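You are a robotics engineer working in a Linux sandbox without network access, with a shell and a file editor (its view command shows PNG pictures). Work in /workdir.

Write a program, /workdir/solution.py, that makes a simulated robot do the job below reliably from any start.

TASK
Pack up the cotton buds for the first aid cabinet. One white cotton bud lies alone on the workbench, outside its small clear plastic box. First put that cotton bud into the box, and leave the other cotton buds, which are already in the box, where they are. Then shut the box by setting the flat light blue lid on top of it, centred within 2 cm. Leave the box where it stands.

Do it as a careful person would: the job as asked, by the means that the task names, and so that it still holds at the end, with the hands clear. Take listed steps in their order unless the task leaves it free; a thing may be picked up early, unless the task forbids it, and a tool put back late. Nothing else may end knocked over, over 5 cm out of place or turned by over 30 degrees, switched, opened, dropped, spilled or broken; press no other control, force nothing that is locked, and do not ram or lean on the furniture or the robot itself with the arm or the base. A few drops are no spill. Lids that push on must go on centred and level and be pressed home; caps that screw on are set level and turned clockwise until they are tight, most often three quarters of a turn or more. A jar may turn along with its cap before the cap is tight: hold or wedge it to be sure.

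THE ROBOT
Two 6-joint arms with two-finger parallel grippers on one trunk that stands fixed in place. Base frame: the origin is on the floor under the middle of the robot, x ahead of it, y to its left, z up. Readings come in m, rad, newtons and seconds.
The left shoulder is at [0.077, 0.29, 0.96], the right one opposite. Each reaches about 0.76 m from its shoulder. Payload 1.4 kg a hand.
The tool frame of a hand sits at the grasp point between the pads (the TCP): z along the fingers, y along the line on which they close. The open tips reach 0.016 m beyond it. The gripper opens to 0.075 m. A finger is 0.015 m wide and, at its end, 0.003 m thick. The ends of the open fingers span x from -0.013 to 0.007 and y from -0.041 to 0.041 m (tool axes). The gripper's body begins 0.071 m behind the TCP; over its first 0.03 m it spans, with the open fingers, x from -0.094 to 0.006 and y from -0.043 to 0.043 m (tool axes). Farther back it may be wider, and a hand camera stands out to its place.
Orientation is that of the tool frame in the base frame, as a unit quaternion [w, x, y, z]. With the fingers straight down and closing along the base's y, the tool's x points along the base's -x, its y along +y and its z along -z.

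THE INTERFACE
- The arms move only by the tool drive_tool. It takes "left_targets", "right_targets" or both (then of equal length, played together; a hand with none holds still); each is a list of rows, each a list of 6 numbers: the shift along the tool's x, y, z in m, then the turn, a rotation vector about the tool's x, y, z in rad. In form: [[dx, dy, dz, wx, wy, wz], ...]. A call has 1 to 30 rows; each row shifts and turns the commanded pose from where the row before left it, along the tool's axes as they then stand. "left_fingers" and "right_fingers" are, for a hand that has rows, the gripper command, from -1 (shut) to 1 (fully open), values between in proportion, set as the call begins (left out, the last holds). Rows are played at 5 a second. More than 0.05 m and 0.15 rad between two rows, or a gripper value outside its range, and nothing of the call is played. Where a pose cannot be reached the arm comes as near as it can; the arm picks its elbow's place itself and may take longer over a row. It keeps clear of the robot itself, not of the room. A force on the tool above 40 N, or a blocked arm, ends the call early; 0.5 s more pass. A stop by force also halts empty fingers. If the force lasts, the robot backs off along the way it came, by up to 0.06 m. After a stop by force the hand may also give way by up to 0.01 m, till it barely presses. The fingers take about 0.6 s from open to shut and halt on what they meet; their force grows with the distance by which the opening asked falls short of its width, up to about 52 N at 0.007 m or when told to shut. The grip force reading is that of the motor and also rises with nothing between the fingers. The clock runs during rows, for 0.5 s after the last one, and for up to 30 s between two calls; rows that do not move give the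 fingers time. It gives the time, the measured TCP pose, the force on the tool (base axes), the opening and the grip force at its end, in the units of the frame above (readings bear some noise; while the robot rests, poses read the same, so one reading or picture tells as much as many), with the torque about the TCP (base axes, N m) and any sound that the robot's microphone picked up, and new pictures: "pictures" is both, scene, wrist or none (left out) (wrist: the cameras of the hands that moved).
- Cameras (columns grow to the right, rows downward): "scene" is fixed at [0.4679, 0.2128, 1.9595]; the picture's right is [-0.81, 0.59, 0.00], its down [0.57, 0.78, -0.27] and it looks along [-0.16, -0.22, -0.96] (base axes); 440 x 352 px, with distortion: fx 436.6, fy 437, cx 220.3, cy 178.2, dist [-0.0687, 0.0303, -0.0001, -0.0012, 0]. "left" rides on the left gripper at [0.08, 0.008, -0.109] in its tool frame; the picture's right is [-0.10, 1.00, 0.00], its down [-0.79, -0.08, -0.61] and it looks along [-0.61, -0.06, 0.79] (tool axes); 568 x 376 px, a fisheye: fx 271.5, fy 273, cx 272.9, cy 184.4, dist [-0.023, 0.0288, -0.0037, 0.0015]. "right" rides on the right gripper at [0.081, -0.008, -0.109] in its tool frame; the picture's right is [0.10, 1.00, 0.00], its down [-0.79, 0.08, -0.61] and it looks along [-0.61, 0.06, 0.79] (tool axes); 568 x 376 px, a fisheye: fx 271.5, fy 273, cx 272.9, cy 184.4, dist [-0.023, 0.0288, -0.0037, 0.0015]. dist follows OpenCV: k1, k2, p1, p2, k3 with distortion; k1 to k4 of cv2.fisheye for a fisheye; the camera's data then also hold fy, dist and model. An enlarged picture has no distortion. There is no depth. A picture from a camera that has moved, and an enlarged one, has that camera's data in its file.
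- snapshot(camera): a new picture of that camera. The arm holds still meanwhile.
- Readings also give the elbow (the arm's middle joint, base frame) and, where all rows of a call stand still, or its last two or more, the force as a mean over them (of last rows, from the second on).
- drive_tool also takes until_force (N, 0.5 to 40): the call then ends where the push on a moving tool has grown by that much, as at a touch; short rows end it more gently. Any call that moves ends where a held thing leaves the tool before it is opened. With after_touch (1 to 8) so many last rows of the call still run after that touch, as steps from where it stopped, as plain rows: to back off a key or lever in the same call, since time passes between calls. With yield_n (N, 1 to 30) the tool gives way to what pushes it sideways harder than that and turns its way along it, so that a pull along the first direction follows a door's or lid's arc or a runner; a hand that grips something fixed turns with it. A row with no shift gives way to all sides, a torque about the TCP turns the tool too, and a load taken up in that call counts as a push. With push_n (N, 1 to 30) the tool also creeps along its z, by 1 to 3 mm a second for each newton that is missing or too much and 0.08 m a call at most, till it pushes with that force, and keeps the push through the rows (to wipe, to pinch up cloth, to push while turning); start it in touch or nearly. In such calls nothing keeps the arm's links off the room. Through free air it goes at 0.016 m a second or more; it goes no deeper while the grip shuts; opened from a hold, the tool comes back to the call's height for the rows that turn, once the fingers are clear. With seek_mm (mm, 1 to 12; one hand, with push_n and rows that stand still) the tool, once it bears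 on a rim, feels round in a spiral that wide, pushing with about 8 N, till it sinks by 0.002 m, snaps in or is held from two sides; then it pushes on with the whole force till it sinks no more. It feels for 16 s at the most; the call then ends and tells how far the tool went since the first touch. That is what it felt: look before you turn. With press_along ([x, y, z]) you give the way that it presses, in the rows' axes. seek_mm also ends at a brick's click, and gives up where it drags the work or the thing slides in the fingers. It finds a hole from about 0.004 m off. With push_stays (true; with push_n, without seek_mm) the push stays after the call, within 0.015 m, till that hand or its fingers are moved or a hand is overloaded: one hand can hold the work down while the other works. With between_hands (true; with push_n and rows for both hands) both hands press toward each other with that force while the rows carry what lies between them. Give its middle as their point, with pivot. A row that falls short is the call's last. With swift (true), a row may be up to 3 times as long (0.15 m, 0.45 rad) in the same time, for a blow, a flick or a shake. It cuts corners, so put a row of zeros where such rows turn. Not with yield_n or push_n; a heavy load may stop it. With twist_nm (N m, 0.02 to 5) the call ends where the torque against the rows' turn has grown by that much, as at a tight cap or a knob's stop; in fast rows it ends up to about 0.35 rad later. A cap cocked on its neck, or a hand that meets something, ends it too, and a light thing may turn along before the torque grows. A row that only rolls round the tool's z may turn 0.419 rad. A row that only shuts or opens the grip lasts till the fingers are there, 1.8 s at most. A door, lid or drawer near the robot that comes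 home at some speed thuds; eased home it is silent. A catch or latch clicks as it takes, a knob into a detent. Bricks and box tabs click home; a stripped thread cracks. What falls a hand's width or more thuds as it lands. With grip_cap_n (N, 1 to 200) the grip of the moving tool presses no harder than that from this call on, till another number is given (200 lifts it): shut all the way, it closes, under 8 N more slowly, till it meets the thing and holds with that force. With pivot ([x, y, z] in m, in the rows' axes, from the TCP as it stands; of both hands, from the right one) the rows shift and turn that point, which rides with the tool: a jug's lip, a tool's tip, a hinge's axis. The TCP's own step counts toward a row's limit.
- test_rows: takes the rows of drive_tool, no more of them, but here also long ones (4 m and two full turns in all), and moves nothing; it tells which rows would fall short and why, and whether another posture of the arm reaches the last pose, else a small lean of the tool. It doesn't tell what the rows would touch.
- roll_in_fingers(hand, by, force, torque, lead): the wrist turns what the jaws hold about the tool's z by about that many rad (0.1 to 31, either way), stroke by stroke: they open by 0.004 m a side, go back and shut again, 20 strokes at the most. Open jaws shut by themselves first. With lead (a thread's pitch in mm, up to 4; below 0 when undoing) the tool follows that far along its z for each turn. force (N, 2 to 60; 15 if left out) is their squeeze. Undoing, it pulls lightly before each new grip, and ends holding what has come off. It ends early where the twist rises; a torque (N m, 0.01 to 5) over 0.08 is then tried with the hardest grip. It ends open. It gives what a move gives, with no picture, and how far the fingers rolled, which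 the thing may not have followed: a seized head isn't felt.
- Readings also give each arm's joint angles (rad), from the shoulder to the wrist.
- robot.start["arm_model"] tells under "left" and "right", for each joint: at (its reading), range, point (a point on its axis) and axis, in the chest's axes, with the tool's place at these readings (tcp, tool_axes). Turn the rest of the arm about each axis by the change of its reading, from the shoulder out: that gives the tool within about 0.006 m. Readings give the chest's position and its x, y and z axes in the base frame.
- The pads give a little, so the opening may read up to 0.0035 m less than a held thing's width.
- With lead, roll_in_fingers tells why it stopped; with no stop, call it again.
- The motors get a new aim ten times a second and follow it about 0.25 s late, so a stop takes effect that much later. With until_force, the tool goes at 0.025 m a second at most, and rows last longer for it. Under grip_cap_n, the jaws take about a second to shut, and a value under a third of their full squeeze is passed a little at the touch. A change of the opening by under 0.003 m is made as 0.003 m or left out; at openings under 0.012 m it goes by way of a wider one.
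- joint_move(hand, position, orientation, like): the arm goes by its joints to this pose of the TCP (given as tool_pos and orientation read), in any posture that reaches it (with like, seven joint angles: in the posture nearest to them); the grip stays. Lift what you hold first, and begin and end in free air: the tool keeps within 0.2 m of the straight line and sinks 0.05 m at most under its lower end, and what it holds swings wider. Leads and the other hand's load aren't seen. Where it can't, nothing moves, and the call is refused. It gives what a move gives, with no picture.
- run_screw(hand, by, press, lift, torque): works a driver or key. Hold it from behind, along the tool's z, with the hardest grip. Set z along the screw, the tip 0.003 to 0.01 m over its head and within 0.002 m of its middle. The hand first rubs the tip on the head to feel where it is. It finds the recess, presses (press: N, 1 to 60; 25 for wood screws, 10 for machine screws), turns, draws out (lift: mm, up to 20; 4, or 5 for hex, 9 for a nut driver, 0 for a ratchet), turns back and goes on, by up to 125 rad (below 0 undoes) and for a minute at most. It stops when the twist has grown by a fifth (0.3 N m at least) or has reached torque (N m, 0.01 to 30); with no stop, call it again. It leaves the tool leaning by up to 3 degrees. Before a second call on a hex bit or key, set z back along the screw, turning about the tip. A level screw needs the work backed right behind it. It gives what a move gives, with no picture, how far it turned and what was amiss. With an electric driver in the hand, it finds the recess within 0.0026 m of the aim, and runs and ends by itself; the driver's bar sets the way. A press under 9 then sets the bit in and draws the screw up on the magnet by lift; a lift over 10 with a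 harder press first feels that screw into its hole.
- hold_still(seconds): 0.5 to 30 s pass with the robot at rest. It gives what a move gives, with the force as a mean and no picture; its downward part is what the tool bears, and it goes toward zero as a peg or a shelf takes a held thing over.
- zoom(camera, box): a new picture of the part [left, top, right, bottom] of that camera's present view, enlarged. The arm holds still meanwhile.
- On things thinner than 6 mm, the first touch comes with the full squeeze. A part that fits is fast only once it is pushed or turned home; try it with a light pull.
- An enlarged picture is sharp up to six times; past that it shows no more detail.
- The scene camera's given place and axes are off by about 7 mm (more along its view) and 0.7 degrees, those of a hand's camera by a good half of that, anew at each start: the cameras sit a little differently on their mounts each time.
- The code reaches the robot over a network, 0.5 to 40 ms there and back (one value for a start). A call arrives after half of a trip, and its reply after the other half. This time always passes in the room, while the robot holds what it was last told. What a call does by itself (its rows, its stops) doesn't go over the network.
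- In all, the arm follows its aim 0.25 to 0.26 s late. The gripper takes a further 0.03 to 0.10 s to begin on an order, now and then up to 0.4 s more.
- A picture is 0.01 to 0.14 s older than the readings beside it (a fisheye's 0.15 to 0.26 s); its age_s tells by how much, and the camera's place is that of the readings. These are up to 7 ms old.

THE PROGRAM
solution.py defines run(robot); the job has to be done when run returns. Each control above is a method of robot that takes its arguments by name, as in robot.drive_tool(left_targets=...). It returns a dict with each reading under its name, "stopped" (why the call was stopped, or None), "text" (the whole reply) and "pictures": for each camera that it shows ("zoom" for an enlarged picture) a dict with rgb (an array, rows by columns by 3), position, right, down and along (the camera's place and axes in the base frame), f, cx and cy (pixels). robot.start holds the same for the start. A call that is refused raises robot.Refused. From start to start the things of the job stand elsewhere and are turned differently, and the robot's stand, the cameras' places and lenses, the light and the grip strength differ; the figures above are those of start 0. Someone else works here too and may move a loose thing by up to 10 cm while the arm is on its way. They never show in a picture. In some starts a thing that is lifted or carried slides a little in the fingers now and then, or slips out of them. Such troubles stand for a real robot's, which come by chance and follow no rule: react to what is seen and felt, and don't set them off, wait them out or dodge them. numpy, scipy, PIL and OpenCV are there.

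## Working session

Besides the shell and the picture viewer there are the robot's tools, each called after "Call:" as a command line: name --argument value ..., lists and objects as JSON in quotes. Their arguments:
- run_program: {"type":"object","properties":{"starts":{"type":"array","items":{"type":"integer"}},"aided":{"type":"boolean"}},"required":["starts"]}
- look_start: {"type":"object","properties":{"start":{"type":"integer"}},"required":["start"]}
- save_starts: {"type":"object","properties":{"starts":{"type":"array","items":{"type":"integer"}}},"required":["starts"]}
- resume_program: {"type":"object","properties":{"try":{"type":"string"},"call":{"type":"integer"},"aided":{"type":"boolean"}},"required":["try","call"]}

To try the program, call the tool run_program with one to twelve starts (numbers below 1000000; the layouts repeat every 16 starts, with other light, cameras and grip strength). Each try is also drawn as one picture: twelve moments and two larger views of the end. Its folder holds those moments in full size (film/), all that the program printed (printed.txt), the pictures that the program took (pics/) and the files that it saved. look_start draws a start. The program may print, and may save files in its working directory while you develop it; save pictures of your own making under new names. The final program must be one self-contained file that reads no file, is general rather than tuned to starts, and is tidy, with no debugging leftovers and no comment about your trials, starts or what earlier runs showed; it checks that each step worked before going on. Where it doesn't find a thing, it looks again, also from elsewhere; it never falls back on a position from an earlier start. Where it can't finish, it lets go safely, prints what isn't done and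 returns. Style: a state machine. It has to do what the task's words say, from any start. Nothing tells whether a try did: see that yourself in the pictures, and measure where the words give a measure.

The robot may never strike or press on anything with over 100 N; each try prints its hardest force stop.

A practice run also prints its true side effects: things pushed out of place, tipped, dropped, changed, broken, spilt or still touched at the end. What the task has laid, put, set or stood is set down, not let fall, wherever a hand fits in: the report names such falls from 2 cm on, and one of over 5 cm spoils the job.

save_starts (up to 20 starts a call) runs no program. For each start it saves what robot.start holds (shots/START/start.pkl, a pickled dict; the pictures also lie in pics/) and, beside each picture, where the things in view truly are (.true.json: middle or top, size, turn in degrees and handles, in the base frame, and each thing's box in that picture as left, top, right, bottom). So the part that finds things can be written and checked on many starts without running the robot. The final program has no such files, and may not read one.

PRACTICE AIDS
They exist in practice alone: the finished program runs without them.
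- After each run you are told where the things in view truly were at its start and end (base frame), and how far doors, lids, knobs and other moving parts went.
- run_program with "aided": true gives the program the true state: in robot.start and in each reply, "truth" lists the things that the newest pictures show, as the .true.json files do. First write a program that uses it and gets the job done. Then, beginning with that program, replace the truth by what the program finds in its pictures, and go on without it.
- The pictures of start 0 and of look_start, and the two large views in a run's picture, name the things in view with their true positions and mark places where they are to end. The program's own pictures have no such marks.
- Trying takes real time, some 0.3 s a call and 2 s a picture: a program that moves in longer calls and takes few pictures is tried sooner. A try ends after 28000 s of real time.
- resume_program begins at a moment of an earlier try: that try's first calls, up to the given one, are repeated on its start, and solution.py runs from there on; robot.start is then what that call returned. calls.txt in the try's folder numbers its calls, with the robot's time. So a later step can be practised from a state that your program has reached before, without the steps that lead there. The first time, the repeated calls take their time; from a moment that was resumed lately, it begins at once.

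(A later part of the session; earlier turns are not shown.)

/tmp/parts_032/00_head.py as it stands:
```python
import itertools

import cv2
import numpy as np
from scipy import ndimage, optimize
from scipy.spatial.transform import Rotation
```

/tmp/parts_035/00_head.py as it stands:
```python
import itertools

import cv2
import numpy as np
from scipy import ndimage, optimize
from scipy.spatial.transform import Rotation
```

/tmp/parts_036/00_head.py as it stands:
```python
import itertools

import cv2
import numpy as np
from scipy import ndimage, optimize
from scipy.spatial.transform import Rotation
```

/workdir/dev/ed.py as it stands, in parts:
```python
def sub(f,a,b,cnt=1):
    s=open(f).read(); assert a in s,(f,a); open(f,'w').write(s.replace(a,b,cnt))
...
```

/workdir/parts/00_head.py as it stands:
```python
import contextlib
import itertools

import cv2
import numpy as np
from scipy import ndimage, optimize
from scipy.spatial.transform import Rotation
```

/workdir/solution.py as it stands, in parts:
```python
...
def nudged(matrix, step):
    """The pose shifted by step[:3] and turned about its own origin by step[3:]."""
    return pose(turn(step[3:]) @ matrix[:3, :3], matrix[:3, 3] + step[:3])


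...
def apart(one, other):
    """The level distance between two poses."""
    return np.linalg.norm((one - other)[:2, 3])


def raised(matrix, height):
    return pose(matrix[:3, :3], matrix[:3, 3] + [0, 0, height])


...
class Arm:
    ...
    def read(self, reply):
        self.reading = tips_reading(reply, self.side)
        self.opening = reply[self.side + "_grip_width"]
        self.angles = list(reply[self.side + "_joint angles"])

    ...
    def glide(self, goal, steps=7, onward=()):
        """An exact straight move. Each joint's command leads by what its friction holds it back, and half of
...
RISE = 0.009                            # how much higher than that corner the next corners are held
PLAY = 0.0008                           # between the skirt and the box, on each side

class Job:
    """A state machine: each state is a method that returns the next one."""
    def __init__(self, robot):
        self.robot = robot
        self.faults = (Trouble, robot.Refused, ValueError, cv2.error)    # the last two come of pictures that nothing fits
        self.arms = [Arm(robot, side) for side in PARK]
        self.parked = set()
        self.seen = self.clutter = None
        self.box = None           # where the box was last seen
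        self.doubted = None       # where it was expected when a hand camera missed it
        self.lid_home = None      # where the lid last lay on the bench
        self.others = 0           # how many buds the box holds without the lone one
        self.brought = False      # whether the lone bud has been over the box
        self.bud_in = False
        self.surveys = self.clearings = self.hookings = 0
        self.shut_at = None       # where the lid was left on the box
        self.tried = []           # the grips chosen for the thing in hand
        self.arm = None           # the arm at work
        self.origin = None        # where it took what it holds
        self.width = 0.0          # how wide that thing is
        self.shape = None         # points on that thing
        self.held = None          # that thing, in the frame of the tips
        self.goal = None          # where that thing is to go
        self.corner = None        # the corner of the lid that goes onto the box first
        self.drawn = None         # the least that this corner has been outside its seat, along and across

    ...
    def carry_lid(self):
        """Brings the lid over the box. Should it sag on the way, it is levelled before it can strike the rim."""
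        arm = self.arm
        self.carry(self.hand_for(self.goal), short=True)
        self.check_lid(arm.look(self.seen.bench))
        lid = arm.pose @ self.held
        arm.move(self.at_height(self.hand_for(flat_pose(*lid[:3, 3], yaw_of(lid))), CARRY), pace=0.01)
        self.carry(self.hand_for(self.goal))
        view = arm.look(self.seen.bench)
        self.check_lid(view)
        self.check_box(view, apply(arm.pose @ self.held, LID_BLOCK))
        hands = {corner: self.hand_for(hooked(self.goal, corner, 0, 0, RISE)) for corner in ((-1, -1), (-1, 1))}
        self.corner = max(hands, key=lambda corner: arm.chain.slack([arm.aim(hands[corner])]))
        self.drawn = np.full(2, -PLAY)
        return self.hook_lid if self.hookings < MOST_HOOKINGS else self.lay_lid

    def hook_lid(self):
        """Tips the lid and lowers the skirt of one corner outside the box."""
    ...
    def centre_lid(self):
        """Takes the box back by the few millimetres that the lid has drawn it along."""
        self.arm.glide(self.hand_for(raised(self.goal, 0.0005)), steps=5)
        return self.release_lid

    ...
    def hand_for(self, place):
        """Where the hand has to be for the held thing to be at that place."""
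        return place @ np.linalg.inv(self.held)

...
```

```bash
cd /workdir; cat parts/30_find.py parts/40_clutter.py parts/45_survey.py
```

```text
# ---------------------------------------------------------------- finding the lid

def lid_coloured(rgb):
    off = chroma(rgb) - LID_TINT
    return (off[..., 0] < 0.07) & (off[..., 0] > -0.2) & (np.abs(off[..., 1]) < 0.22) & (rgb[..., 1] > 55)


def find_lid(view, height, tolerance):
    """The lid's top as a light blue rectangle of about the right size on that level, or None."""
    points = level_grid((*MIDDLE, height), REACH, 2 * CELL)
    mask = lid_coloured(sample(blur(view.rgb, 0.8), view.pixels(points))).astype(np.uint8)
    mask = cv2.morphologyEx(mask, cv2.MORPH_OPEN, disc(2))
    best, least = None, tolerance
    for outline in cv2.findContours(mask, cv2.RETR_EXTERNAL, cv2.CHAIN_APPROX_NONE)[0]:
        if len(outline) < 60:
            continue
        corners = cv2.boxPoints(cv2.minAreaRect(outline))[:, ::-1] * 2 * CELL + points[0, 0, :2]
        short, long = sorted(np.diff(corners[:3], axis=0), key=np.linalg.norm)
        sizes = np.array([np.linalg.norm(long), np.linalg.norm(short)])
        fill = cv2.contourArea(outline) * (2 * CELL) ** 2 / sizes.prod()
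        misfit = max(np.abs(np.log((sizes + 2 * CELL) / LID[:2])).max(), 0.9 - fill)
        if misfit < least:
            best, least = flat_pose(*corners.mean(axis=0), height, np.arctan2(long[1], long[0])), misfit
    return best


LID_CORNERS = SQUARE * LID
LID_TOP = level_grid((0, 0, 0), np.array(LID[:2]) / 2, 0.01).reshape(-1, 3)
LID_BLOCK = np.vstack([LID_CORNERS, LID_CORNERS - (0, 0, LID[2])])


def lid_outline(view, lid, reach):
    """Pixels on the edges of the lid's top, sought so many pixels around where they are expected, and their sides.

    Where a side faces the camera and shows in full, the lower edge of its skirt counts too."""
    side = np.repeat(np.arange(4), 30)
    start, end = LID_CORNERS[side], LID_CORNERS[(side + 1) % 4]
    points = start + (end - start) * np.tile(np.linspace(0.04, 0.96, 30), 4)[:, None]
    pixels = view.pixels(apply(lid, points))
    along = unit(view.pixels(apply(lid, points + 0.01 * (end - start))) - pixels)
    outward = along[:, ::-1] * (1, -1)
    outward *= np.sign((outward * (pixels - view.pixels(apply(lid, 0.99 * points)))).sum(axis=1))[:, None]
    skirt = view.pixels(apply(lid, points - (0, 0, LID[2]))) - pixels
    skirt *= (((skirt * outward).sum(axis=1) > 0) & view.inside(pixels + skirt, 4))[:, None]
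    lines = pixels[:, None] + outward[:, None] * np.arange(-reach - 3.5, reach + 3.51, 0.25)[:, None]
    top, foot = (np.mean([sample(view.rgb, edge + shift * along[:, None], cv2.BORDER_REPLICATE) for shift in (-1.5, 0, 1.5)],
                         axis=0).clip(0) for edge in (lines, lines + skirt[:, None]))
    slope = sum(np.linalg.norm(ndimage.gaussian_filter1d((rgb / 255) ** 1.5, 4, axis=1, order=1), axis=-1) for rgb in (top, foot))
    within, beyond = top[:, :-28], foot[:, 28:]
    red, yellow = np.moveaxis(chroma(within), -1, 0)
    fits = (red > -0.35) & (red < 0.04) & (yellow < 0.45) & (within[..., 1] > 35)
    fits &= np.linalg.norm(np.log((within + 8) / (beyond + 8)), axis=-1) > 0.35
    strength = (slope * (slope == ndimage.maximum_filter1d(slope, 7, axis=1)))[:, 14:-14] * fits
    found = lines[np.arange(len(lines)), strength.argmax(axis=1) + 14]
    good = (strength.max(axis=1) > 0) & view.inside(found, 5)
    return found[good], side[good]


def fit_lid(view, lid, spread, reaches):
    """Fits the lid's pose to its edges, within the given spread (shift, turn) of the guess.

    Returns the pose and the share of each side that agrees with it."""
    guess, step = lid, np.zeros(6)

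    def misses(step):
        corners = apply(nudged(guess, step * spread), LID_CORNERS) - view.eye
        return (rays * unit(np.cross(corners, np.roll(corners, -1, axis=0)))[side]).sum(axis=1) * view.focal[0]

    def costs(step):
        miss = misses(step) * 8 / reach
        return np.r_[np.sign(miss) * np.sqrt(np.log1p(miss ** 2)), step]

    for reach in reaches:
        pixels, side = lid_outline(view, lid, reach)
        if len(side) < 10:
            return guess, np.zeros(4)
        rays = view.rays(pixels)
        step = optimize.least_squares(costs, step).x
        lid = nudged(guess, step * spread)
    return lid, np.bincount(side[np.abs(misses(step)) < 1.0], minlength=4) / 30


# ---------------------------------------------------------------- finding cotton buds

def whiteness(rgb):
    """High for cotton; low for what is yellower, as wood is, or bluer, as the lid is."""
    return np.log(rgb.min(axis=-1) + 25) - 5 * np.clip(0.07 - chroma(rgb).sum(axis=-1), 0, 0.17)


def white_lines(rgb, origin):
    """Places and directions of thin white lines as long as a bud, in a picture from above; the plainest first."""
    white = blur(whiteness(rgb), 0.6)
    size = int(np.hypot(*white.shape)) + 2
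    best, heading = np.zeros_like(white), np.zeros_like(white)
    for degrees in range(0, 180, 3):
        warp = cv2.getRotationMatrix2D((white.shape[1] / 2, white.shape[0] / 2), degrees, 1)
        warp[:, 2] += (size - np.array(white.shape[::-1])) / 2
        turned = cv2.warpAffine(white, warp, (size, size))
        ridge = np.clip(turned - np.maximum(np.roll(turned, 3, 0), np.roll(turned, -3, 0)), -0.1, 0.5)
        score = cv2.warpAffine(cv2.blur(ridge, (66, 1)), warp, white.shape[::-1], flags=cv2.INTER_LINEAR | cv2.WARP_INVERSE_MAP)
        heading[score > best] = np.radians(90 - degrees)
        best = np.maximum(best, score)
    cells = np.argwhere((best > 0.12) & (best == cv2.dilate(best, disc(2))))
    lines = []
    for cell in sorted(cells, key=lambda cell: -best[tuple(cell)]):
        line = flat_pose(*(origin[:2] + cell * CELL), origin[2], heading[tuple(cell)])
        if not any(same_line(line, other) for other in lines):
            lines.append(line)
    return lines[:40]


def same_line(one, other):
    along, across, _ = np.abs(apply(np.linalg.inv(one), other[:3, 3]))
    return along < 0.6 * BUD[0] and across < 0.0025 + 0.05 * along


def bud_pattern():
    """Points over and around a bud, and how white each is."""
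    x, y = np.meshgrid(np.arange(-0.042, 0.0421, 0.00025), np.arange(-0.0035, 0.00351, 0.00025), indexing="ij")
    head = ((np.abs(x) - 0.0302) / 0.0075) ** 2 + (y / (BUD[1] / 2)) ** 2 < 1
    shape = (head | (np.abs(y) < 0.0012)) & (np.abs(x) < BUD[0] / 2)
    return np.stack([x, y, 0 * x], axis=-1)[::2, ::2].reshape(-1, 3), blur(shape, 2.0)[::2, ::2].ravel()


BUD_AXIS = np.linspace((-BUD[0] / 2, 0, 0), (BUD[0] / 2, 0, 0), 149)
BUD_POINTS, BUD_SHAPE = bud_pattern()


def fit_white(view, frame, points, shape, along, across, shade=0.0, slide=(1, 0, 0)):
    """Moves a frame along slide, across and about its z till the white shape in it fits the picture.

    With shade, brightness counts that much less. Returns the frame and the match, which is 1 at best."""
    shown = view.inside(view.pixels(apply(frame, points)), 6)
    if shown.mean() < 0.7:
        return frame, 0.0
    points, shape = points[shown][None], shape[shown] - shape[shown].mean()
    white = whiteness(view.rgb) - shade * np.log(view.rgb.max(axis=-1) + 25)

    def moved(step):
        return frame @ flat_pose(*0.001 * (step[0] * np.array(slide) + (0, step[1], 0)), step[2] * 0.02)

    def mismatch(step):
        seen = sample(white, view.pixels(apply(moved(step), points)))[0]
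        seen = np.clip(seen, *np.percentile(seen, (25, 85)))
        seen -= seen.mean()
        return -seen @ shape / (np.linalg.norm(seen) * np.linalg.norm(shape) + 1e-9)

    starts = itertools.product(np.arange(-along, along + 0.1, 2.0), np.arange(-across, across + 0.1, 1.0), [0.0])
    step = np.array(min(starts, key=mismatch))
    fit = optimize.minimize(mismatch, step, method="Nelder-Mead",
                            options=dict(initial_simplex=np.vstack([step, step + np.eye(3)]), xatol=0.03, fatol=1e-4))
    return moved(fit.x), -fit.fun


def fit_bud(view, bud, along=12, across=0):
    """The bud that lies within so many millimetres of the given one, and its match."""
    return fit_white(view, bud, BUD_POINTS, BUD_SHAPE, along, across)


def fit_near_half(view, bud, along, across, slide=(1, 0, 0)):
    """The same for a bud between the fingers, which shade it and leave one half in view."""
    half = BUD_POINTS[:, 0] < -0.01
    return fit_white(view, bud, BUD_POINTS[half], BUD_SHAPE[half], along, across, 0.6, slide)


def has_heads(view, bud):
    """Whether a white line thickens at its ends, which a gleam on an edge does not."""
    x, y = np.meshgrid(np.linspace(-0.033, 0.033, 67), (0, -0.0017, 0.0017, -0.003, 0.003))
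    white = sample(whiteness(view.rgb), view.pixels(apply(bud, np.stack([x, y, 0 * x], axis=-1))))
    stick, heads = (white[:, part].mean(axis=1) for part in (np.abs(x[0]) < 0.02, np.abs(x[0]) > 0.027))
    return (heads - stick)[1:3].mean() > 0.15 * (stick[0] - stick[3:].mean())


def find_buds(view, middle, reach):
    """The cotton buds that lie on the level of middle, within reach of it."""
    points = level_grid(middle, reach, CELL)
    buds = []
    for line in white_lines(sample(view.rgb, view.pixels(points)), points[0, 0]):
        bud, match = fit_bud(view, line)
        if match > 0.74 and has_heads(view, bud) and not any(same_line(bud, other) for other in buds):
            buds.append(bud)
    return buds


# ---------------------------------------------------------------- finding the box

def box_around(buds, height):
    """The clear box, which shows by the row of buds that it holds, and how wide that row is. None without one."""
    best = []
    for bud in buds + [bud @ HALF_TURN for bud in buds]:
        others = [np.linalg.inv(bud) @ other for other in buds]
        row = [other for other in others
               if abs(other[1, 0]) < 0.1 and abs(other[0, 3]) < 0.01 and -0.001 < other[1, 3] < BOX[1] - BUD[1]]
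        if len(row) > len(best):
            best, first = row, bud
    if len(best) < 3:
        return None, 0.0
    frame = first @ flat_pose(0, 0, 0, np.median([np.arctan(other[1, 0] / other[0, 0]) for other in best]))
    places = apply(np.linalg.inv(frame) @ first, [other[:3, 3] for other in best])
    x, y, _ = apply(frame, [np.median(places[:, 0]), (places[:, 1].min() + places[:, 1].max()) / 2, 0])
    return flat_pose(x, y, height, yaw_of(frame)), np.ptp(places[:, 1])


def fit_rim(view, box, reach):
    """The box slid by up to reach (along, across) and turned till its faintly darker rim fits the picture."""
    red = np.log(view.rgb[..., 0] + 8)
    ground = ((chroma(blur(view.rgb, 1.0))[..., 1] > 0.4) & (view.rgb[..., 1] > 30)).astype(np.float32)

    def best_shift(frame, axis):
        shifts = np.arange(-reach[axis] - 0.003, reach[axis] + 0.003, 0.0002)
        points = np.full((60, len(shifts), 3), BOX[2])
        points[..., 1 - axis] = np.linspace(-0.46, 0.46, 60)[:, None] * BOX[1 - axis]
        scores = -0.2 * (shifts / reach[axis]) ** 2
        for side in (-1, 1):
            points[..., axis] = side * BOX[axis] / 2 + shifts
            pixels = view.pixels(apply(frame, points))
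            clear = ndimage.minimum_filter1d(sample(ground, pixels), 9, axis=1) > 0.9
            rise = side * ndimage.gaussian_filter1d(sample(red, pixels), 1.8, axis=1, order=1)
            rise = ndimage.uniform_filter1d(rise * clear, 7, axis=0)
            rise -= ndimage.median_filter(rise, (1, 31), mode="nearest")
            scores += np.mean(np.tanh(rise / 0.012) * clear, axis=0)
        best = scores[15:-15].argmax() + 15
        return scores[best], shifts[best]

    frames = [box @ flat_pose(0, 0, 0, yaw) for yaw in np.arange(-0.048, 0.049, 0.006)]
    fits = np.array([[best_shift(frame, axis) for axis in (0, 1)] for frame in frames])
    best = fits[..., 0].sum(axis=1).argmax()
    scores, shifts = fits[best].T
    return box if scores[1] < 0.6 else frames[best] @ pose(position=(*shifts * (scores > 0.6), 0))


def inset(points, thing, size):
    """How far points lie within the outline of a thing of that size."""
    return (np.array(size[:2]) / 2 - np.abs(apply(np.linalg.inv(thing), points)[..., :2])).min(axis=-1)


def in_box(bud, box, margin=0.0):
    return inset(apply(bud, BUD_AXIS), box, BOX).min() > -margin


def free_place(box, buds):
    """The pose of a bud in the widest gap on the floor of the box."""
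    wall = BOX[1] / 2 - BOX_WALL + BUD[1] / 2
    taken = np.sort([-wall, wall] + [apply(np.linalg.inv(box), bud[:3, 3])[1] for bud in buds])
    widest = np.diff(taken).argmax()
    across = np.clip(taken[widest:widest + 2].mean(), -0.012, 0.012)
    return box @ pose(position=(0, across, BOX_FLOOR + BUD[2] / 2))


def box_stands(view, buds, cover=None):
    """Whether the buds of the box show where they were, as far as the outline of the cover does not hide them."""
    matches = []
    for bud in buds:
        clear = np.ones(len(BUD_POINTS), bool)
        if cover is not None:
            outline = cv2.convexHull(view.pixels(cover).astype(np.float32))
            clear = np.array([cv2.pointPolygonTest(outline, pixel, True) < -4
                              for pixel in view.pixels(apply(bud, BUD_POINTS)).tolist()])
        if clear.mean() > 0.1:
            found, match = fit_white(view, bud, BUD_POINTS[clear], BUD_SHAPE[clear], 2, 1)
            matches.append(match * (apart(found, bud) < 0.005))
    return not matches or np.percentile(matches, 25) > 0.3


def rested(bud, eye, height, box, lid):
    """A bud that is seen from the eye, as it lies on what is beneath it: the bench top, the lid or the box's walls."""
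    along, slopes = BUD_AXIS[:, 0], np.linspace(-0.7, 0.7, 141)
    for _ in range(3):
        points = apply(bud, BUD_AXIS)
        ground = np.full(len(along), height)
        if box is not None:
            within = inset(points, box, BOX)
            ground += np.select([within > BOX_WALL, within > 0], [BOX_FLOOR + BUD[2] / 2, BOX[2]])
        if lid is not None:
            ground = np.where(inset(points, lid, LID) > 0, points[:, 2] - apply(np.linalg.inv(lid), points)[:, 2], ground)
        middles = (ground - np.outer(slopes, along)).max(axis=1) + BUD[2] / 2
        best = (middles + 1e-4 * np.abs(slopes)).argmin()
        rays = points[[0, -1]] - eye
        ends = eye + rays * ((middles[best] + slopes[best] * along[[0, -1]] - eye[2]) / rays[:, 2])[:, None]
        way = unit(ends[1] - ends[0])
        bud = flat_pose(*ends.mean(axis=0), np.arctan2(way[1], way[0])) @ pose(turn([0, -np.arcsin(way[2]), 0]))
    return bud
# ---------------------------------------------------------------- keeping clear of other things

VOXEL = 0.003
TALLEST = 0.12


class Clutter:
    """The room that other things may take up: whatever hides the wood from the scene camera."""

    def __init__(self, bench, box, lid):
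        self.points = level_grid((*MIDDLE, bench.height), REACH, VOXEL)
        wood = cv2.morphologyEx(bench.wood.astype(np.uint8), cv2.MORPH_OPEN, disc(2))
        labels, _ = ndimage.label(wood)
        wood = (labels == np.bincount(labels.ravel(), wood.ravel()).argmax()).astype(np.uint8)
        top = cv2.fillConvexPoly(np.zeros_like(wood), cv2.convexHull(cv2.findNonZero(wood)), 1)
        box_block = None if box is None else apply(box, np.vstack([SQUARE * BOX, SQUARE * BOX + (0, 0, BOX[2])]))
        for block in (box_block, None if lid is None else apply(lid, LID_BLOCK)):
            if block is not None:
                cv2.fillConvexPoly(wood, cv2.convexHull(np.int32(np.round(bench.pixels(block)))), 1)
        hidden = cv2.morphologyEx(1 - wood, cv2.MORPH_OPEN, disc(4))
        self.top = sample(cv2.erode(top, disc(8)), bench.pixels(self.points)) > 0
        solid = [self.top]
        for level in np.arange(0, TALLEST, VOXEL):
            solid.append(solid[-1] & (sample(hidden, bench.pixels(self.points + (0, 0, level))) > 0))
        solid = np.stack(solid[1:] + 10 * [np.zeros_like(self.top)], axis=-1)
        if box is not None:
            solid[inset(self.points, box, BOX) > 0, :int(BOX[2] / VOXEL) + 1] = True
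        self.gaps = ndimage.distance_transform_edt(~solid) * VOXEL

    def cells(self, points):
        return np.moveaxis((points - self.points[0, 0]) / VOXEL, -1, 0)

    def risk(self, poses, body):
        """How closely a body comes to things in these poses. Nearness low down counts most, being surest."""
        cells = self.cells(np.array([apply(place, body) for place in poses]))
        gaps = ndimage.map_coordinates(self.gaps, cells, order=1, mode="nearest")
        return (np.exp(-gaps / 0.005 - np.maximum(cells[2], 0) * VOXEL / 0.06)).sum(axis=1).mean()

    def tightness(self, poses, body):
        """How narrowly a body passes things along these poses; 0 where it has room all the way."""
        cells = self.cells(np.array([apply(place, body) for place in poses]))
        gaps = ndimage.map_coordinates(self.gaps, cells, order=1, mode="nearest")
        gaps += 0.15 * np.maximum(cells[2] * VOXEL - 0.04, 0)
        return (np.maximum(1 - gaps.min(axis=1) / 0.03, 0) ** 3).sum()

    def overhang(self, poses, body):
        """The share of a body that is not above the bench top in these poses."""
        cells = self.cells(np.array([apply(place, body) for place in poses]))
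        return 1 - ndimage.map_coordinates(self.top.astype(float), cells[:2], order=0).mean()


def hand_body(opening):
    """Points on the fingers, the gripper and its camera, in the frame of the tips."""
    points = []
    for back in (0, 0.008, 0.016, 0.025, 0.035, 0.045, 0.057, 0.07):
        outer = opening / 2 + np.interp(back, (0, 0.02, 0.07), (0.003, 0.006, 0.028))
        xs = np.linspace(-0.011 - 1.3 * back, 0.115 * back, 3 + int(back / 0.012))
        points += itertools.product(xs, (-outer, outer), [-back])
    points += itertools.product(np.linspace(-0.1, 0, 5), np.linspace(-0.06, 0.06, 5), [-0.085])
    points += itertools.product((0.055, 0.095), (-0.03, 0, 0.03), (-0.14, -0.11))
    return np.array(points)
# ---------------------------------------------------------------- what is where

ROUGH_HEIGHT = 0.79    # of a workbench, till it has been measured


class Survey:
    """The bench and the things of the job, as the scene camera shows them with the arms out of the way."""

    def __init__(self, robot, before):
        self.robot = robot
        self.wide = View(robot.snapshot(camera="scene")["pictures"]["scene"])
        self.gauged = before is not None and before.gauged
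        self.height = before.height if self.gauged else ROUGH_HEIGHT
        self.bench = self.lid = self.box = None
        self.boxed, self.row = [], 0.0    # the buds in the box, and how wide their row is
        self.loose = []                   # the other buds, the plainest first
        self.seek_lid(self.wide)
        self.map_bench()

    def close_up(self, view, points, margin):
        picture = self.robot.zoom(camera="scene", box=frame_around(view, points, margin))["pictures"]["zoom"]
        return View(picture, view.gains)

    def map_bench(self):
        points = level_grid((*MIDDLE, self.height), REACH, 0.01)
        pixels = self.wide.pixels(points)
        wood = points[ndimage.binary_opening(wood_coloured(sample(self.wide.rgb, pixels)), iterations=2)]
        views = [self.wide]
        for middle in level_grid((*MIDDLE, self.height), (0.09, 0.27), 0.18).reshape(-1, 3):
            tile = wood[np.abs(wood - middle).max(axis=1) < 0.11]
            if len(tile) > 40:
                views.append(self.close_up(self.wide, tile, 4))
        self.bench = BenchMap(views, self.height)
        self.seek_buds(self.bench, MIDDLE, REACH, lambda _, points, margin: self.close_up(self.wide, points, margin))

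    def seek_lid(self, view):
        """Finds the lid. As it lies flat at first, its size then tells the height of the bench top."""
        lid = find_lid(view, self.height + 2 * LID[2], 0.25)
        if lid is None:
            return
        close, reach = (self.close_up(view, apply(lid, LID_BLOCK), 12), 20) if view is self.wide else (view, 10)
        lid, sides = fit_lid(close, lid, (0.02, 0.02, 0.05, 1e-5, 1e-5, 0.1), (reach, 6, 3))
        if self.gauged and (abs(lid[2, 3] - self.height - LID[2]) > 0.003 or np.sort(sides)[1] < 0.6):
            lid, sides = fit_lid(close, lid, (0.01, 0.01, 0.01, 0.1, 0.1, 0.1), (reach, reach // 2, 6, 3))
        if np.sort(sides)[1] < (0.3 if self.gauged else 0.6):
            return
        self.lid = lid
        if not self.gauged:
            scale = (view.eye[2] - lid[2, 3] + LID[2]) / (view.eye[2] - self.height)
            self.gauged, self.height = True, self.wide.eye[2] - scale * (self.wide.eye[2] - self.height)

    def seek_buds(self, view, middle, reach, close_up):
        buds = find_buds(view, (*middle, self.height + BUD[2] / 2), reach)
        box = box_around(buds, self.height)[0] if self.box is None else self.box
        if box is not None and np.all(np.abs(box[:2, 3] - middle) < np.subtract(reach, 0.06)):
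            self.seek_box(close_up(view, apply(box, SQUARE * BOX * 1.4), 6), box)
        for bud in buds:
            if self.box is None or not in_box(bud, self.box, 0.003):
                bud = rested(bud, view.eye, self.height, self.box, self.lid)
                if self.lies_clear(bud) and not any(same_line(bud, other) for other in self.loose):
                    self.loose.append(bud)
        self.loose = [bud for bud in self.loose if self.box is None or not in_box(bud, self.box, 0.003)]

    def seek_box(self, close, guess):
        """Finds the box by the row of buds that it holds, and by its rim as far as that row leaves it play."""
        buds = find_buds(close, guess[:3, 3] + (0, 0, BOX_FLOOR + BUD[2] / 2), 0.07)
        box, row = box_around(buds, self.height)
        if box is None:
            return
        play = max(0.001, (FULL_ROW - row) / 2)
        box = fit_rim(close, box, (min(play, 0.004), play))
        boxed = [bud for bud in buds if in_box(bud, box)]
        if len(boxed) > len(self.boxed):
            self.box, self.boxed, self.row = box, boxed, row

    def lies_clear(self, bud):
        """Whether a bud has the bench top or the lid beside it, and so is no mark on another thing, nor the lid's edge."""
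        if self.lid is not None and np.abs(inset(apply(bud, BUD_AXIS[20:-20]), self.lid, LID)).max() < 0.004:
            return False
        beside = sample(self.bench.rgb, self.bench.pixels(apply(bud, BUD_AXIS + [[(0, -0.006, 0)], [(0, 0.006, 0)]])))
        return np.mean(wood_coloured(beside) | lid_coloured(beside)) > 0.4
```

```bash
cd /workdir; cat parts/50_arm.py parts/60_plan.py
```

```text
# ---------------------------------------------------------------- the arms

TIPS = pose(position=(0.007, 0, 0.0145))    # the lowest corner of leaning fingers, in the tool frame
TIPS_WIDER = 0.00325                        # how much farther apart the tips' middles are than the pads
TIP_OUTLINE = ((5, 31), (15, 64), (30, 79))  # a finger's width so far below its tip, in quarter pixels of a close-up
FULL_OPENING = 0.075
STRAIGHT_ELBOW = 0.25                       # the elbow's angle at full reach (rad)
TRAIL = np.array([[-5, -17, -10, -6, -5, -4],    # how far each joint trails its command going backwards
                  [5, 12, 4, 6, 5, 4]]) * 1e-3   # and going forwards (rad)


class Trouble(Exception):
    """A step did not go as it should."""


def tips_reading(reply, side):
    w, x, y, z = reply[side + "_orientation"]
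    return pose(Rotation.from_quat([x, y, z, w]).as_matrix(), reply[side + "_tool_pos"]) @ TIPS


def straight(start, goal, shift, swing):
    """Poses from start to goal in equal steps no longer than the given ones."""
    step = difference(goal, start)
    count = int(max(np.linalg.norm(step[:3]) / shift, np.linalg.norm(step[3:]) / swing)) + 1
    return [nudged(start, step * (index + 1) / count) for index in range(count)]


class Chain:
    """The kinematics of an arm, from its joint angles to its finger tips."""

    def __init__(self, start, side):
        model = start["arm_model"][side]
        limits = np.array(model["range"])
        moving = limits[:, 1] > limits[:, 0]
        chest = pose(np.transpose(start["chest axes"]), start["chest position"])
        self.limits = limits[moving]
        self.home = np.array(model["at"])[moving]
        self.points = apply(chest, model["point"])[moving]
        self.axes = unit(np.array(model["axis"])[moving] @ chest[:3, :3].T)
        self.tips = tips_reading(start, side)

    def forward(self, angles):
        """The pose of the tips and its Jacobian."""
        frame, axes, points = np.eye(4), [], []
        for rotation, axis, point in zip(turn(self.axes * (angles - self.home)[:, None]), self.axes, self.points):
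            axes.append(frame[:3, :3] @ axis)
            points.append(apply(frame, point))
            frame = frame @ pose(rotation, point - rotation @ point)
        tips = frame @ self.tips
        return tips, np.hstack([np.cross(axes, tips[:3, 3] - np.array(points)), axes]).T

    def inverse(self, goal, angles=None):
        """Joint angles for a pose of the tips, or None if it is out of reach."""
        angles = self.home if angles is None else angles
        for _ in range(30):
            tips, jacobian = self.forward(angles)
            error = difference(goal, tips)
            if np.abs(error).max() < 1e-5:
                return angles
            step = np.linalg.solve(jacobian.T @ jacobian + 1e-6 * np.eye(6), jacobian.T @ error)
            angles = np.clip(angles + step * min(1, 0.4 / np.abs(step).max()), *self.limits.T)
        return None

    def slack(self, poses):
        """How far the joints stay from their limits along these poses (rad); 0 if one is out of reach."""
        angles, least = None, np.inf
        for goal in poses:
            angles = self.inverse(goal, angles)
            if angles is None:
                return 0.0
            room = np.minimum(angles - self.limits[:, 0], self.limits[:, 1] - angles)
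            room[2] = min(angles[2] - STRAIGHT_ELBOW, 0.5 * (self.limits[2, 1] - angles[2]))
            least = min(least, room.min())
        return least

    def stretch(self, goal):
        """How much too straight the elbow is at that pose for fine moves (rad)."""
        angles = self.inverse(goal)
        return np.inf if angles is None else max(0.0, 1.2 - angles[2])


def finger_tips(view, hand, opening):
    """Where the tips of the open fingers lie in the camera's frame, or None if their outline is not clean."""
    grey = view.rgb.mean(axis=-1)
    corners = []
    for side in (-1, 1):
        left, top = (view.pixels(apply(hand, [-0.003, side * (opening + TIPS_WIDER) / 2, 0])) - 55).astype(int)
        patch = grey[max(top, 0):top + 110, max(left, 0):left + 110]
        if patch.shape != (110, 110):
            return None
        patch = cv2.resize(patch, None, fx=4, fy=4, interpolation=cv2.INTER_CUBIC)
        labels, _ = ndimage.label(patch < np.percentile(patch, (2, 70)).mean())
        finger = labels == np.bincount(labels[-1], labels[-1] > 0).argmax()
        row = finger.any(axis=1).argmax()
        if not 8 < row < 400 or any(abs(finger[row + down].sum() - width) > 10 for down, width in TIP_OUTLINE):
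            return None
        corners.append([left + (np.flatnonzero(finger[row + 30]).mean() + 0.5) / 4 - 0.5, top + row / 4 - 0.5])
    rays = view.rays(corners) @ hand[:3, :3]
    rays /= rays[:, 2:]
    middle = view.pose[:3, 3] + hand[:3, :3] @ rays.mean(axis=0) * (opening + TIPS_WIDER) / (rays[1, 1] - rays[0, 1])
    if abs(rays[1, 0] - rays[0, 0]) > 0.025 or np.linalg.norm(middle - hand[:3, 3]) > 0.025:
        return None
    return np.linalg.inv(view.pose) @ pose(hand[:3, :3], middle)


class Arm:
    """One arm with its camera. All poses are those of the finger tips."""

    def __init__(self, robot, side):
        self.robot, self.side = robot, side
        self.chain = Chain(robot.start, side)
        self.read(robot.start)
        self.command = self.reading
        self.offset = np.zeros(6)    # from the reading to the pose on the map
        self.mount = None            # the tips in the camera's frame

    def read(self, reply):
        self.reading = tips_reading(reply, self.side)
        self.opening = reply[self.side + "_grip_width"]
        self.angles = list(reply[self.side + "_joint angles"])

    @property
    def pose(self):
        return nudged(self.reading, self.offset)

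    def aim(self, goal):
        """What the arm must read to be at that pose on the map."""
        return nudged(goal, -self.offset)

    def play(self, commands, opening=None, **options):
        rows = []
        for command in commands:
            step = TIPS @ np.linalg.inv(self.command) @ command @ np.linalg.inv(TIPS)
            rows.append([*step[:3, 3].tolist(), *turn_vector(step[:3, :3]).tolist()])
            self.command = command
        if opening is not None:
            options[self.side + "_fingers"] = float(np.clip(2 * opening / FULL_OPENING - 1, -1, 1))
        for first in range(0, len(rows), 30):
            reply = self.robot.drive_tool(**{self.side + "_targets": rows[first:first + 30]}, **options)
            self.read(reply)
            if reply["stopped"] or "out of reach" in reply["text"]:
                self.command = self.reading
                raise Trouble(f"the {self.side} arm stopped short: {reply['stopped'] or 'out of reach'}")

    def move(self, *goals, pace=0.025, **options):
        commands = [self.command]
        for goal in goals:
            commands += straight(commands[-1], self.aim(goal), pace, min(5 * pace, 0.12))
        self.play(commands[1:] + commands[-1:], **options)

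    def rest_at(self, goal):
        """Names a pose outright, in free air, so that the command is known exactly again."""
        tool = self.aim(goal) @ np.linalg.inv(TIPS)
        x, y, z, w = Rotation.from_matrix(tool[:3, :3]).as_quat().tolist()
        self.read(self.robot.joint_move(hand=self.side, position=tool[:3, 3].tolist(), orientation=[w, x, y, z], like=self.angles))
        self.command = self.aim(goal)

    def grip(self, opening, **options):
        self.play([self.command] * 7, opening, **options)

    def glide(self, goal, steps=7, onward=()):
        """An exact straight move. Each joint's command leads by what its friction holds it back, and half of
        what is missing after a step is added to the next ones, but never against the onward directions."""
        whole = difference(self.aim(goal), self.reading)
        way = []
        for share in np.linspace(0, 1, steps + 1):
            way.append(self.chain.inverse(nudged(self.reading, whole * share), way[-1] if way else None))
            if way[-1] is None:
                raise Trouble(f"the {self.side} arm cannot reach its goal")
        travel = way[-1] - way[0]
        lead, extra = np.where(travel > 0, TRAIL[1], TRAIL[0]) * (np.abs(travel) > 0.002), np.zeros(6)
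        for angles in way[1:]:
            self.play(straight(self.command, nudged(self.chain.forward(angles + lead)[0], extra), 0.01, 0.05))
            missing = difference(self.chain.forward(angles)[0], self.reading)
            for direction in onward:
                missing[:3] -= min(0, missing[:3] @ direction) * direction
            extra += 0.5 * missing
            extra[:3] = np.clip(extra[:3], -0.006, 0.006)

    def is_at(self, goal, sideways, upwards):
        error = difference(goal, self.pose)
        return np.hypot(*error[:2]) < sideways and abs(error[2]) < upwards and np.linalg.norm(error[3:]) < 0.014

    def settle(self, goal, sideways, upwards):
        """Glides to the goal till the tips are within so much of it."""
        for steps in (7, 4, 4, 4, 4):
            if not self.is_at(goal, sideways, upwards):
                self.glide(goal, steps)

    def picture(self):
        """The hand camera's view, placed by the readings and the known offset."""
        self.play([self.command], pictures="none")
        view = View(self.robot.snapshot(camera=self.side)["pictures"][self.side])
        self.nominal = np.linalg.inv(view.pose) @ self.reading
        view.pose = self.pose @ np.linalg.inv(self.nominal if self.mount is None else self.mount)
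        return view

    def close_up(self, view, points, margin=6):
        """An enlarged picture of these points, from where the view was taken."""
        picture = self.robot.zoom(camera=self.side, box=frame_around(view, points, margin))["pictures"]["zoom"]
        close = View(picture, view.gains)
        close.pose = view.pose @ self.nominal @ np.linalg.inv(self.reading) @ close.pose
        return close

    def find_tips(self):
        """With the fingers open over a light ground, learns where they are for the camera."""
        view = self.picture()
        hand = view.pose @ self.nominal
        tips = apply(hand, [[0, -0.055, 0], [0, 0.055, 0]])
        close = self.close_up(view, tips)
        found = finger_tips(close, hand, self.opening)
        if found is not None:
            self.mount = np.linalg.inv(view.pose) @ close.pose @ found

    def locate(self, view, bench):
        """Places a fresh view on the map by the grain of the wood, and corrects the arm's offset. Tells if it could."""
        placed = bench.place(view)
        if placed:
            self.offset = difference(view.pose @ (self.nominal if self.mount is None else self.mount), self.reading)
        return placed

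    def look(self, bench):
        view = self.picture()
        if not self.locate(view, bench):
            raise Trouble(f"the {self.side} hand cannot tell where it is")
        return view
# ---------------------------------------------------------------- choosing grips and ways

CARRY = 0.04    # how high above the bench top things are carried
TOUCH = 0.0013  # how high the tips are above the bench top when the pads touch it


def stood_off(hand, back=0.025, up=0.08):
    """The hand above and behind that pose, from where its camera sees what it is to grip."""
    return pose(hand[:3, :3], hand[:3, 3] + unit(hand[:3, 0] * (1, 1, 0)) * back + (0, 0, up))


def choose_grip(arms, clutter, thing, goal, depth, slides, opening, tried, limit=np.inf):
    """The arm, the turn of thing and goal and the grip in the thing's frame that best suit reach and room.

    None if each costs more than the limit. A choice that keeps coming back among those tried makes way for another."""
    body, table = hand_body(opening), clutter.points[0, 0, 2]
    options = []
    for start, end, lean, slide in itertools.product((thing, thing @ HALF_TURN), (goal, goal @ HALF_TURN), range(10, 55, 5), slides):
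        grip = pose(hand_rotation(0, np.radians(lean)), (slide, 0, -depth))
        pick, place = start @ grip, end @ grip
        leans = np.degrees(np.arcsin([-pick[2, 0], -place[2, 0]]))
        if leans.max() < 37:
            risk = sum(clutter.risk([hand, raised(hand, 0.02), stood_off(hand)], body) for hand in (pick, place))
            options.append((risk + 12 * abs(slide) + 0.02 * abs(lean - 25), start, end, grip))
    best, least = None, limit
    for (cost, start, end, grip), arm in itertools.product(sorted(options, key=lambda option: option[0]), arms):
        if cost >= least:
            break
        pick, place = start @ grip, end @ grip
        above = [pose(hand[:3, :3], (*hand[:2, 3], table + CARRY + 0.01)) for hand in (pick, place)]
        poses = [stood_off(pick), pick] + straight(*above, 0.08, 0.5) + [place, stood_off(place)]
        slack = arm.chain.slack([arm.aim(hand) for hand in poses])
        repeats = sum(other is arm and np.linalg.norm(difference(hand, place)[3:]) < 0.13 for other, hand in tried)
        cost += 6 * max(0, 0.75 - slack) + 0.3 * (arm.mount is None) + 0.5 * max(0, repeats - 1)
        if slack > 0.2:
            cost += 4 * arm.chain.stretch(arm.aim(place))
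            if cost < least:
                best, least = (arm, start, end, grip), cost
    if best is not None:
        tried.append((best[0], best[2] @ best[3]))
    return best


def choose_shift(arms, clutter, lid):
    """The step along the bench top that takes the lid to where open fingers have room and the arms reach it well."""
    skirt = LID_TOP - (0, 0, LID[2])
    hands = np.vstack([apply(pose(hand_rotation(heading, 0.5), (0, 0, -LID[2])), hand_body(FULL_OPENING)) for heading in (0, np.pi)])

    def cost(shift):
        way = straight(lid, nudged(lid, shift), 0.005, 1)
        far = max(np.linalg.norm(way[-1][:2, 3] - arm.chain.points[0, :2]) for arm in arms)
        return (np.linalg.norm(shift) + 2 * max(0, far - 0.54) + 0.02 * len(way) * clutter.risk(way, skirt)
                + 0.2 * clutter.risk(way[-1:], hands) + 0.1 * clutter.tightness(way[-1:], skirt) + clutter.overhang(way, skirt))

    return min((np.r_[shift, 0, 0, 0] for shift in level_grid((0, 0, 0), 0.07, 0.01).reshape(-1, 3)), key=cost)


def choose_way(arm, clutter, goal, load=None):
    """Poses that lead the arm to the goal clear of other things, and keep a load low and over the bench."""
    body = hand_body(arm.opening) if load is None else np.vstack([hand_body(arm.opening), load])
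    whole = difference(goal, arm.pose)
    aside = np.linspace(-0.12, 0.12, 9)
    options = []
    for x, y, z, share in itertools.product(aside, aside, (0, 0.05), (0, 0.5, 1)):
        via = nudged(arm.pose, np.r_[whole[:3] / 2 + (x, y, z), whole[3:] * share])
        poses = straight(arm.pose, via, 0.015, 0.15) + straight(via, goal, 0.015, 0.15)
        length = np.linalg.norm(np.diff([arm.pose[:3, 3], via[:3, 3], goal[:3, 3]], axis=0), axis=1).sum()
        cost = length + 0.02 * abs(share - 0.5) + 0.3 * clutter.tightness(poses, body)
        if load is not None:
            cost += 6 * z + clutter.overhang(poses, load)
        options.append((cost, via, poses))
    for _, via, poses in sorted(options, key=lambda option: option[0]):
        if arm.chain.slack([arm.aim(hand) for hand in poses[1::2] + [goal]]) > 0.1:
            return via, goal
    raise Trouble(f"the {arm.side} arm finds no way")


def low_corner(corner):
    """A corner of the skirt's lower edge, in the frame of the lid."""
    return np.array([*corner, -2]) * LID / 2


def hooked(seat, corner, outside, depth, rise):
    """The lid tipped towards one corner, whose skirt is so far outside its seat and so deep below the box's rim.

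    The corners next to that one are higher by rise."""
    low = low_corner(corner)
    tip = turn([-corner[1] * rise / LID[1], corner[0] * rise / LID[0], 0])
    return seat @ pose(tip, low + (*(outside * np.array(corner)), LID_SKIRT - depth)) @ pose(position=-low)
```

```bash
cd /workdir; cp -r parts /tmp/parts_037; cat dev/ed.py; cat dev/tail_lid.py; cat dev/sum.py
```

```text
def sub(f,a,b,cnt=1):
    s=open(f).read(); assert a in s,(f,a); open(f,'w').write(s.replace(a,b,cnt))
def between(f,a,b,new):
    s=open(f).read(); i=s.index(a); j=s.index(b,i) if b else len(s); open(f,'w').write(s[:i]+new+s[j:])
J='parts/70_job.py';F='parts/30_find.py';A='parts/50_arm.py';S='parts/45_survey.py';P='parts/60_plan.py';T='dev/tail_dev.py';M='parts/20_map.py';C='parts/40_clutter.py';G='parts/10_geometry.py'
Job.bud_counted_in = lambda s: True
import sys,glob,re,os,pickle,numpy as np
for d in sorted(sum((glob.glob('/workdir/runs/%s_*'%a) for a in sys.argv[1:]),[]),key=os.path.getmtime):
    if not os.path.exists(d+'/out.txt'): print(d,'no log');continue
    L=open(d+'/out.txt').read().splitlines()
    st=[l.split('== ')[1] for l in L if '== ' in l]
    short={'survey':'S','decide':'','look_around':'LA','pick_bud':'pb','carry_bud':'','lay_bud':'lb','pick_lid':'pl','carry_lid':'c','clear_lid':'CLEAR','hook_lid':'h','draw_lid':'d','lower_lid':'lo','centre_lid':'ce','hook_again':'AGAIN','lay_lid':'LAY','release_lid':'r','recover':'REC','report':'end'}
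    looks=[float(l.split('look ')[1][:4]) for l in L if '  look ' in l]
    sh=[np.array(l.rsplit('[',1)[1].rstrip(']').split(),float) for l in L if '  lid [' in l]
    wh=[float(l.split('white ')[1][:4]) for l in L if '  white ' in l and ' 960 ' not in l and ' 2535 ' not in l]
    print(os.path.basename(d),L[-1].split(']')[0][1:],' '.join(filter(None,(short.get(s,s) for s in st))),'| look>=%.2f'%min(looks or [0]),'lidmin %.2f'%min([s.min() for s in sh] or [0]),'box',wh)
    ge=np.array([np.array(l.rsplit('[',1)[1].rstrip(']').split(),float) for l in L if '  glide' in l]).reshape(-1,6)
    print('    ',' | '.join(re.sub(r'\s+',' ',l.split('] ',1)[1]).replace(' cpu',';').split(';')[0].strip() for l in L if '  grip' in l),'| glides',len(ge),'med err',np.median(abs(ge[:,:3]),axis=0).round(1))
    for l in L:
        if 'TROUBLE' in l or 'STOPPED' in l or 'SOUND' in l: print('    ',l[:200])
    rel=[l for l in L if 'REL lid' in l];i=[k for k,l in enumerate(L) if '== hook_lid' in l]
    if i: print('     draws',[re.sub(r'\s+',' ',l.split('true ')[1].split(' bias')[0]) for l in L[i[-1]:] if 'REL lid' in l] or sum('  glide' in l for l in L[i[-1]:]))
```

```bash
cd /workdir; python - <<'EOF'
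exec(open('dev/ed.py').read())
sub(J,"""        self.corner = None        # the corner of the lid that goes onto the box first
""","""        self.seat = None          # the lid's goal before the lid first drew the box along
        self.corner = None        # the corner of the lid that goes onto the box first
""")
sub(J,"""        self.drawn = np.full(2, -PLAY)
""","""        self.drawn = np.full(2, -PLAY)
        if self.seat is None or apart(self.seat, self.goal) > MOST_DRAWN:
            self.seat = self.goal
""")
sub(J,'''        """Takes the box back by the few millimetres that the lid has drawn it along."""
        self.arm.glide(self.hand_for(raised(self.goal, 0.0005)), steps=5)
''','''        """Takes the box back by as much as the lid has drawn it along."""
        back = np.r_[(self.seat - self.goal)[:2, 3], 0.0005, 0, 0, 0]
        self.arm.glide(self.hand_for(nudged(self.goal, back)), steps=5)
''')
sub(J,"""PLAY = 0.0008 ""","""MOST_DRAWN = 0.03                       # a box that stands farther off than this was moved by someone else
PLAY = 0.0008 """)
s=open('parts/00_head.py').read()
doc='''"""Puts the lone cotton bud into its box and shuts the box with the lid.

The scene camera makes a map of the bench top and finds the things on it. A hand camera tells where its hand truly
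is by matching the grain of the wood against that map. After each step, and after any trouble, the bench is surveyed
anew and the next step is chosen by what is seen.
"""

'''
open('parts/00_head.py','w').write(doc+s)
open('dev/tail_fail.py','w').write('''
_lower=Job.lower_lid
def _lower_fail(s):
    n=_lower(s)
    return s.hook_again if s.hookings<3 else n
Job.lower_lid=_lower_fail
''')
EOF
dev/build.sh dev/tail_dev.py dev/tail_lid.py dev/tail_fail.py; python -c "import ast;ast.parse(open('/workdir/solution.py').read())"
```

```text
(no output)
```

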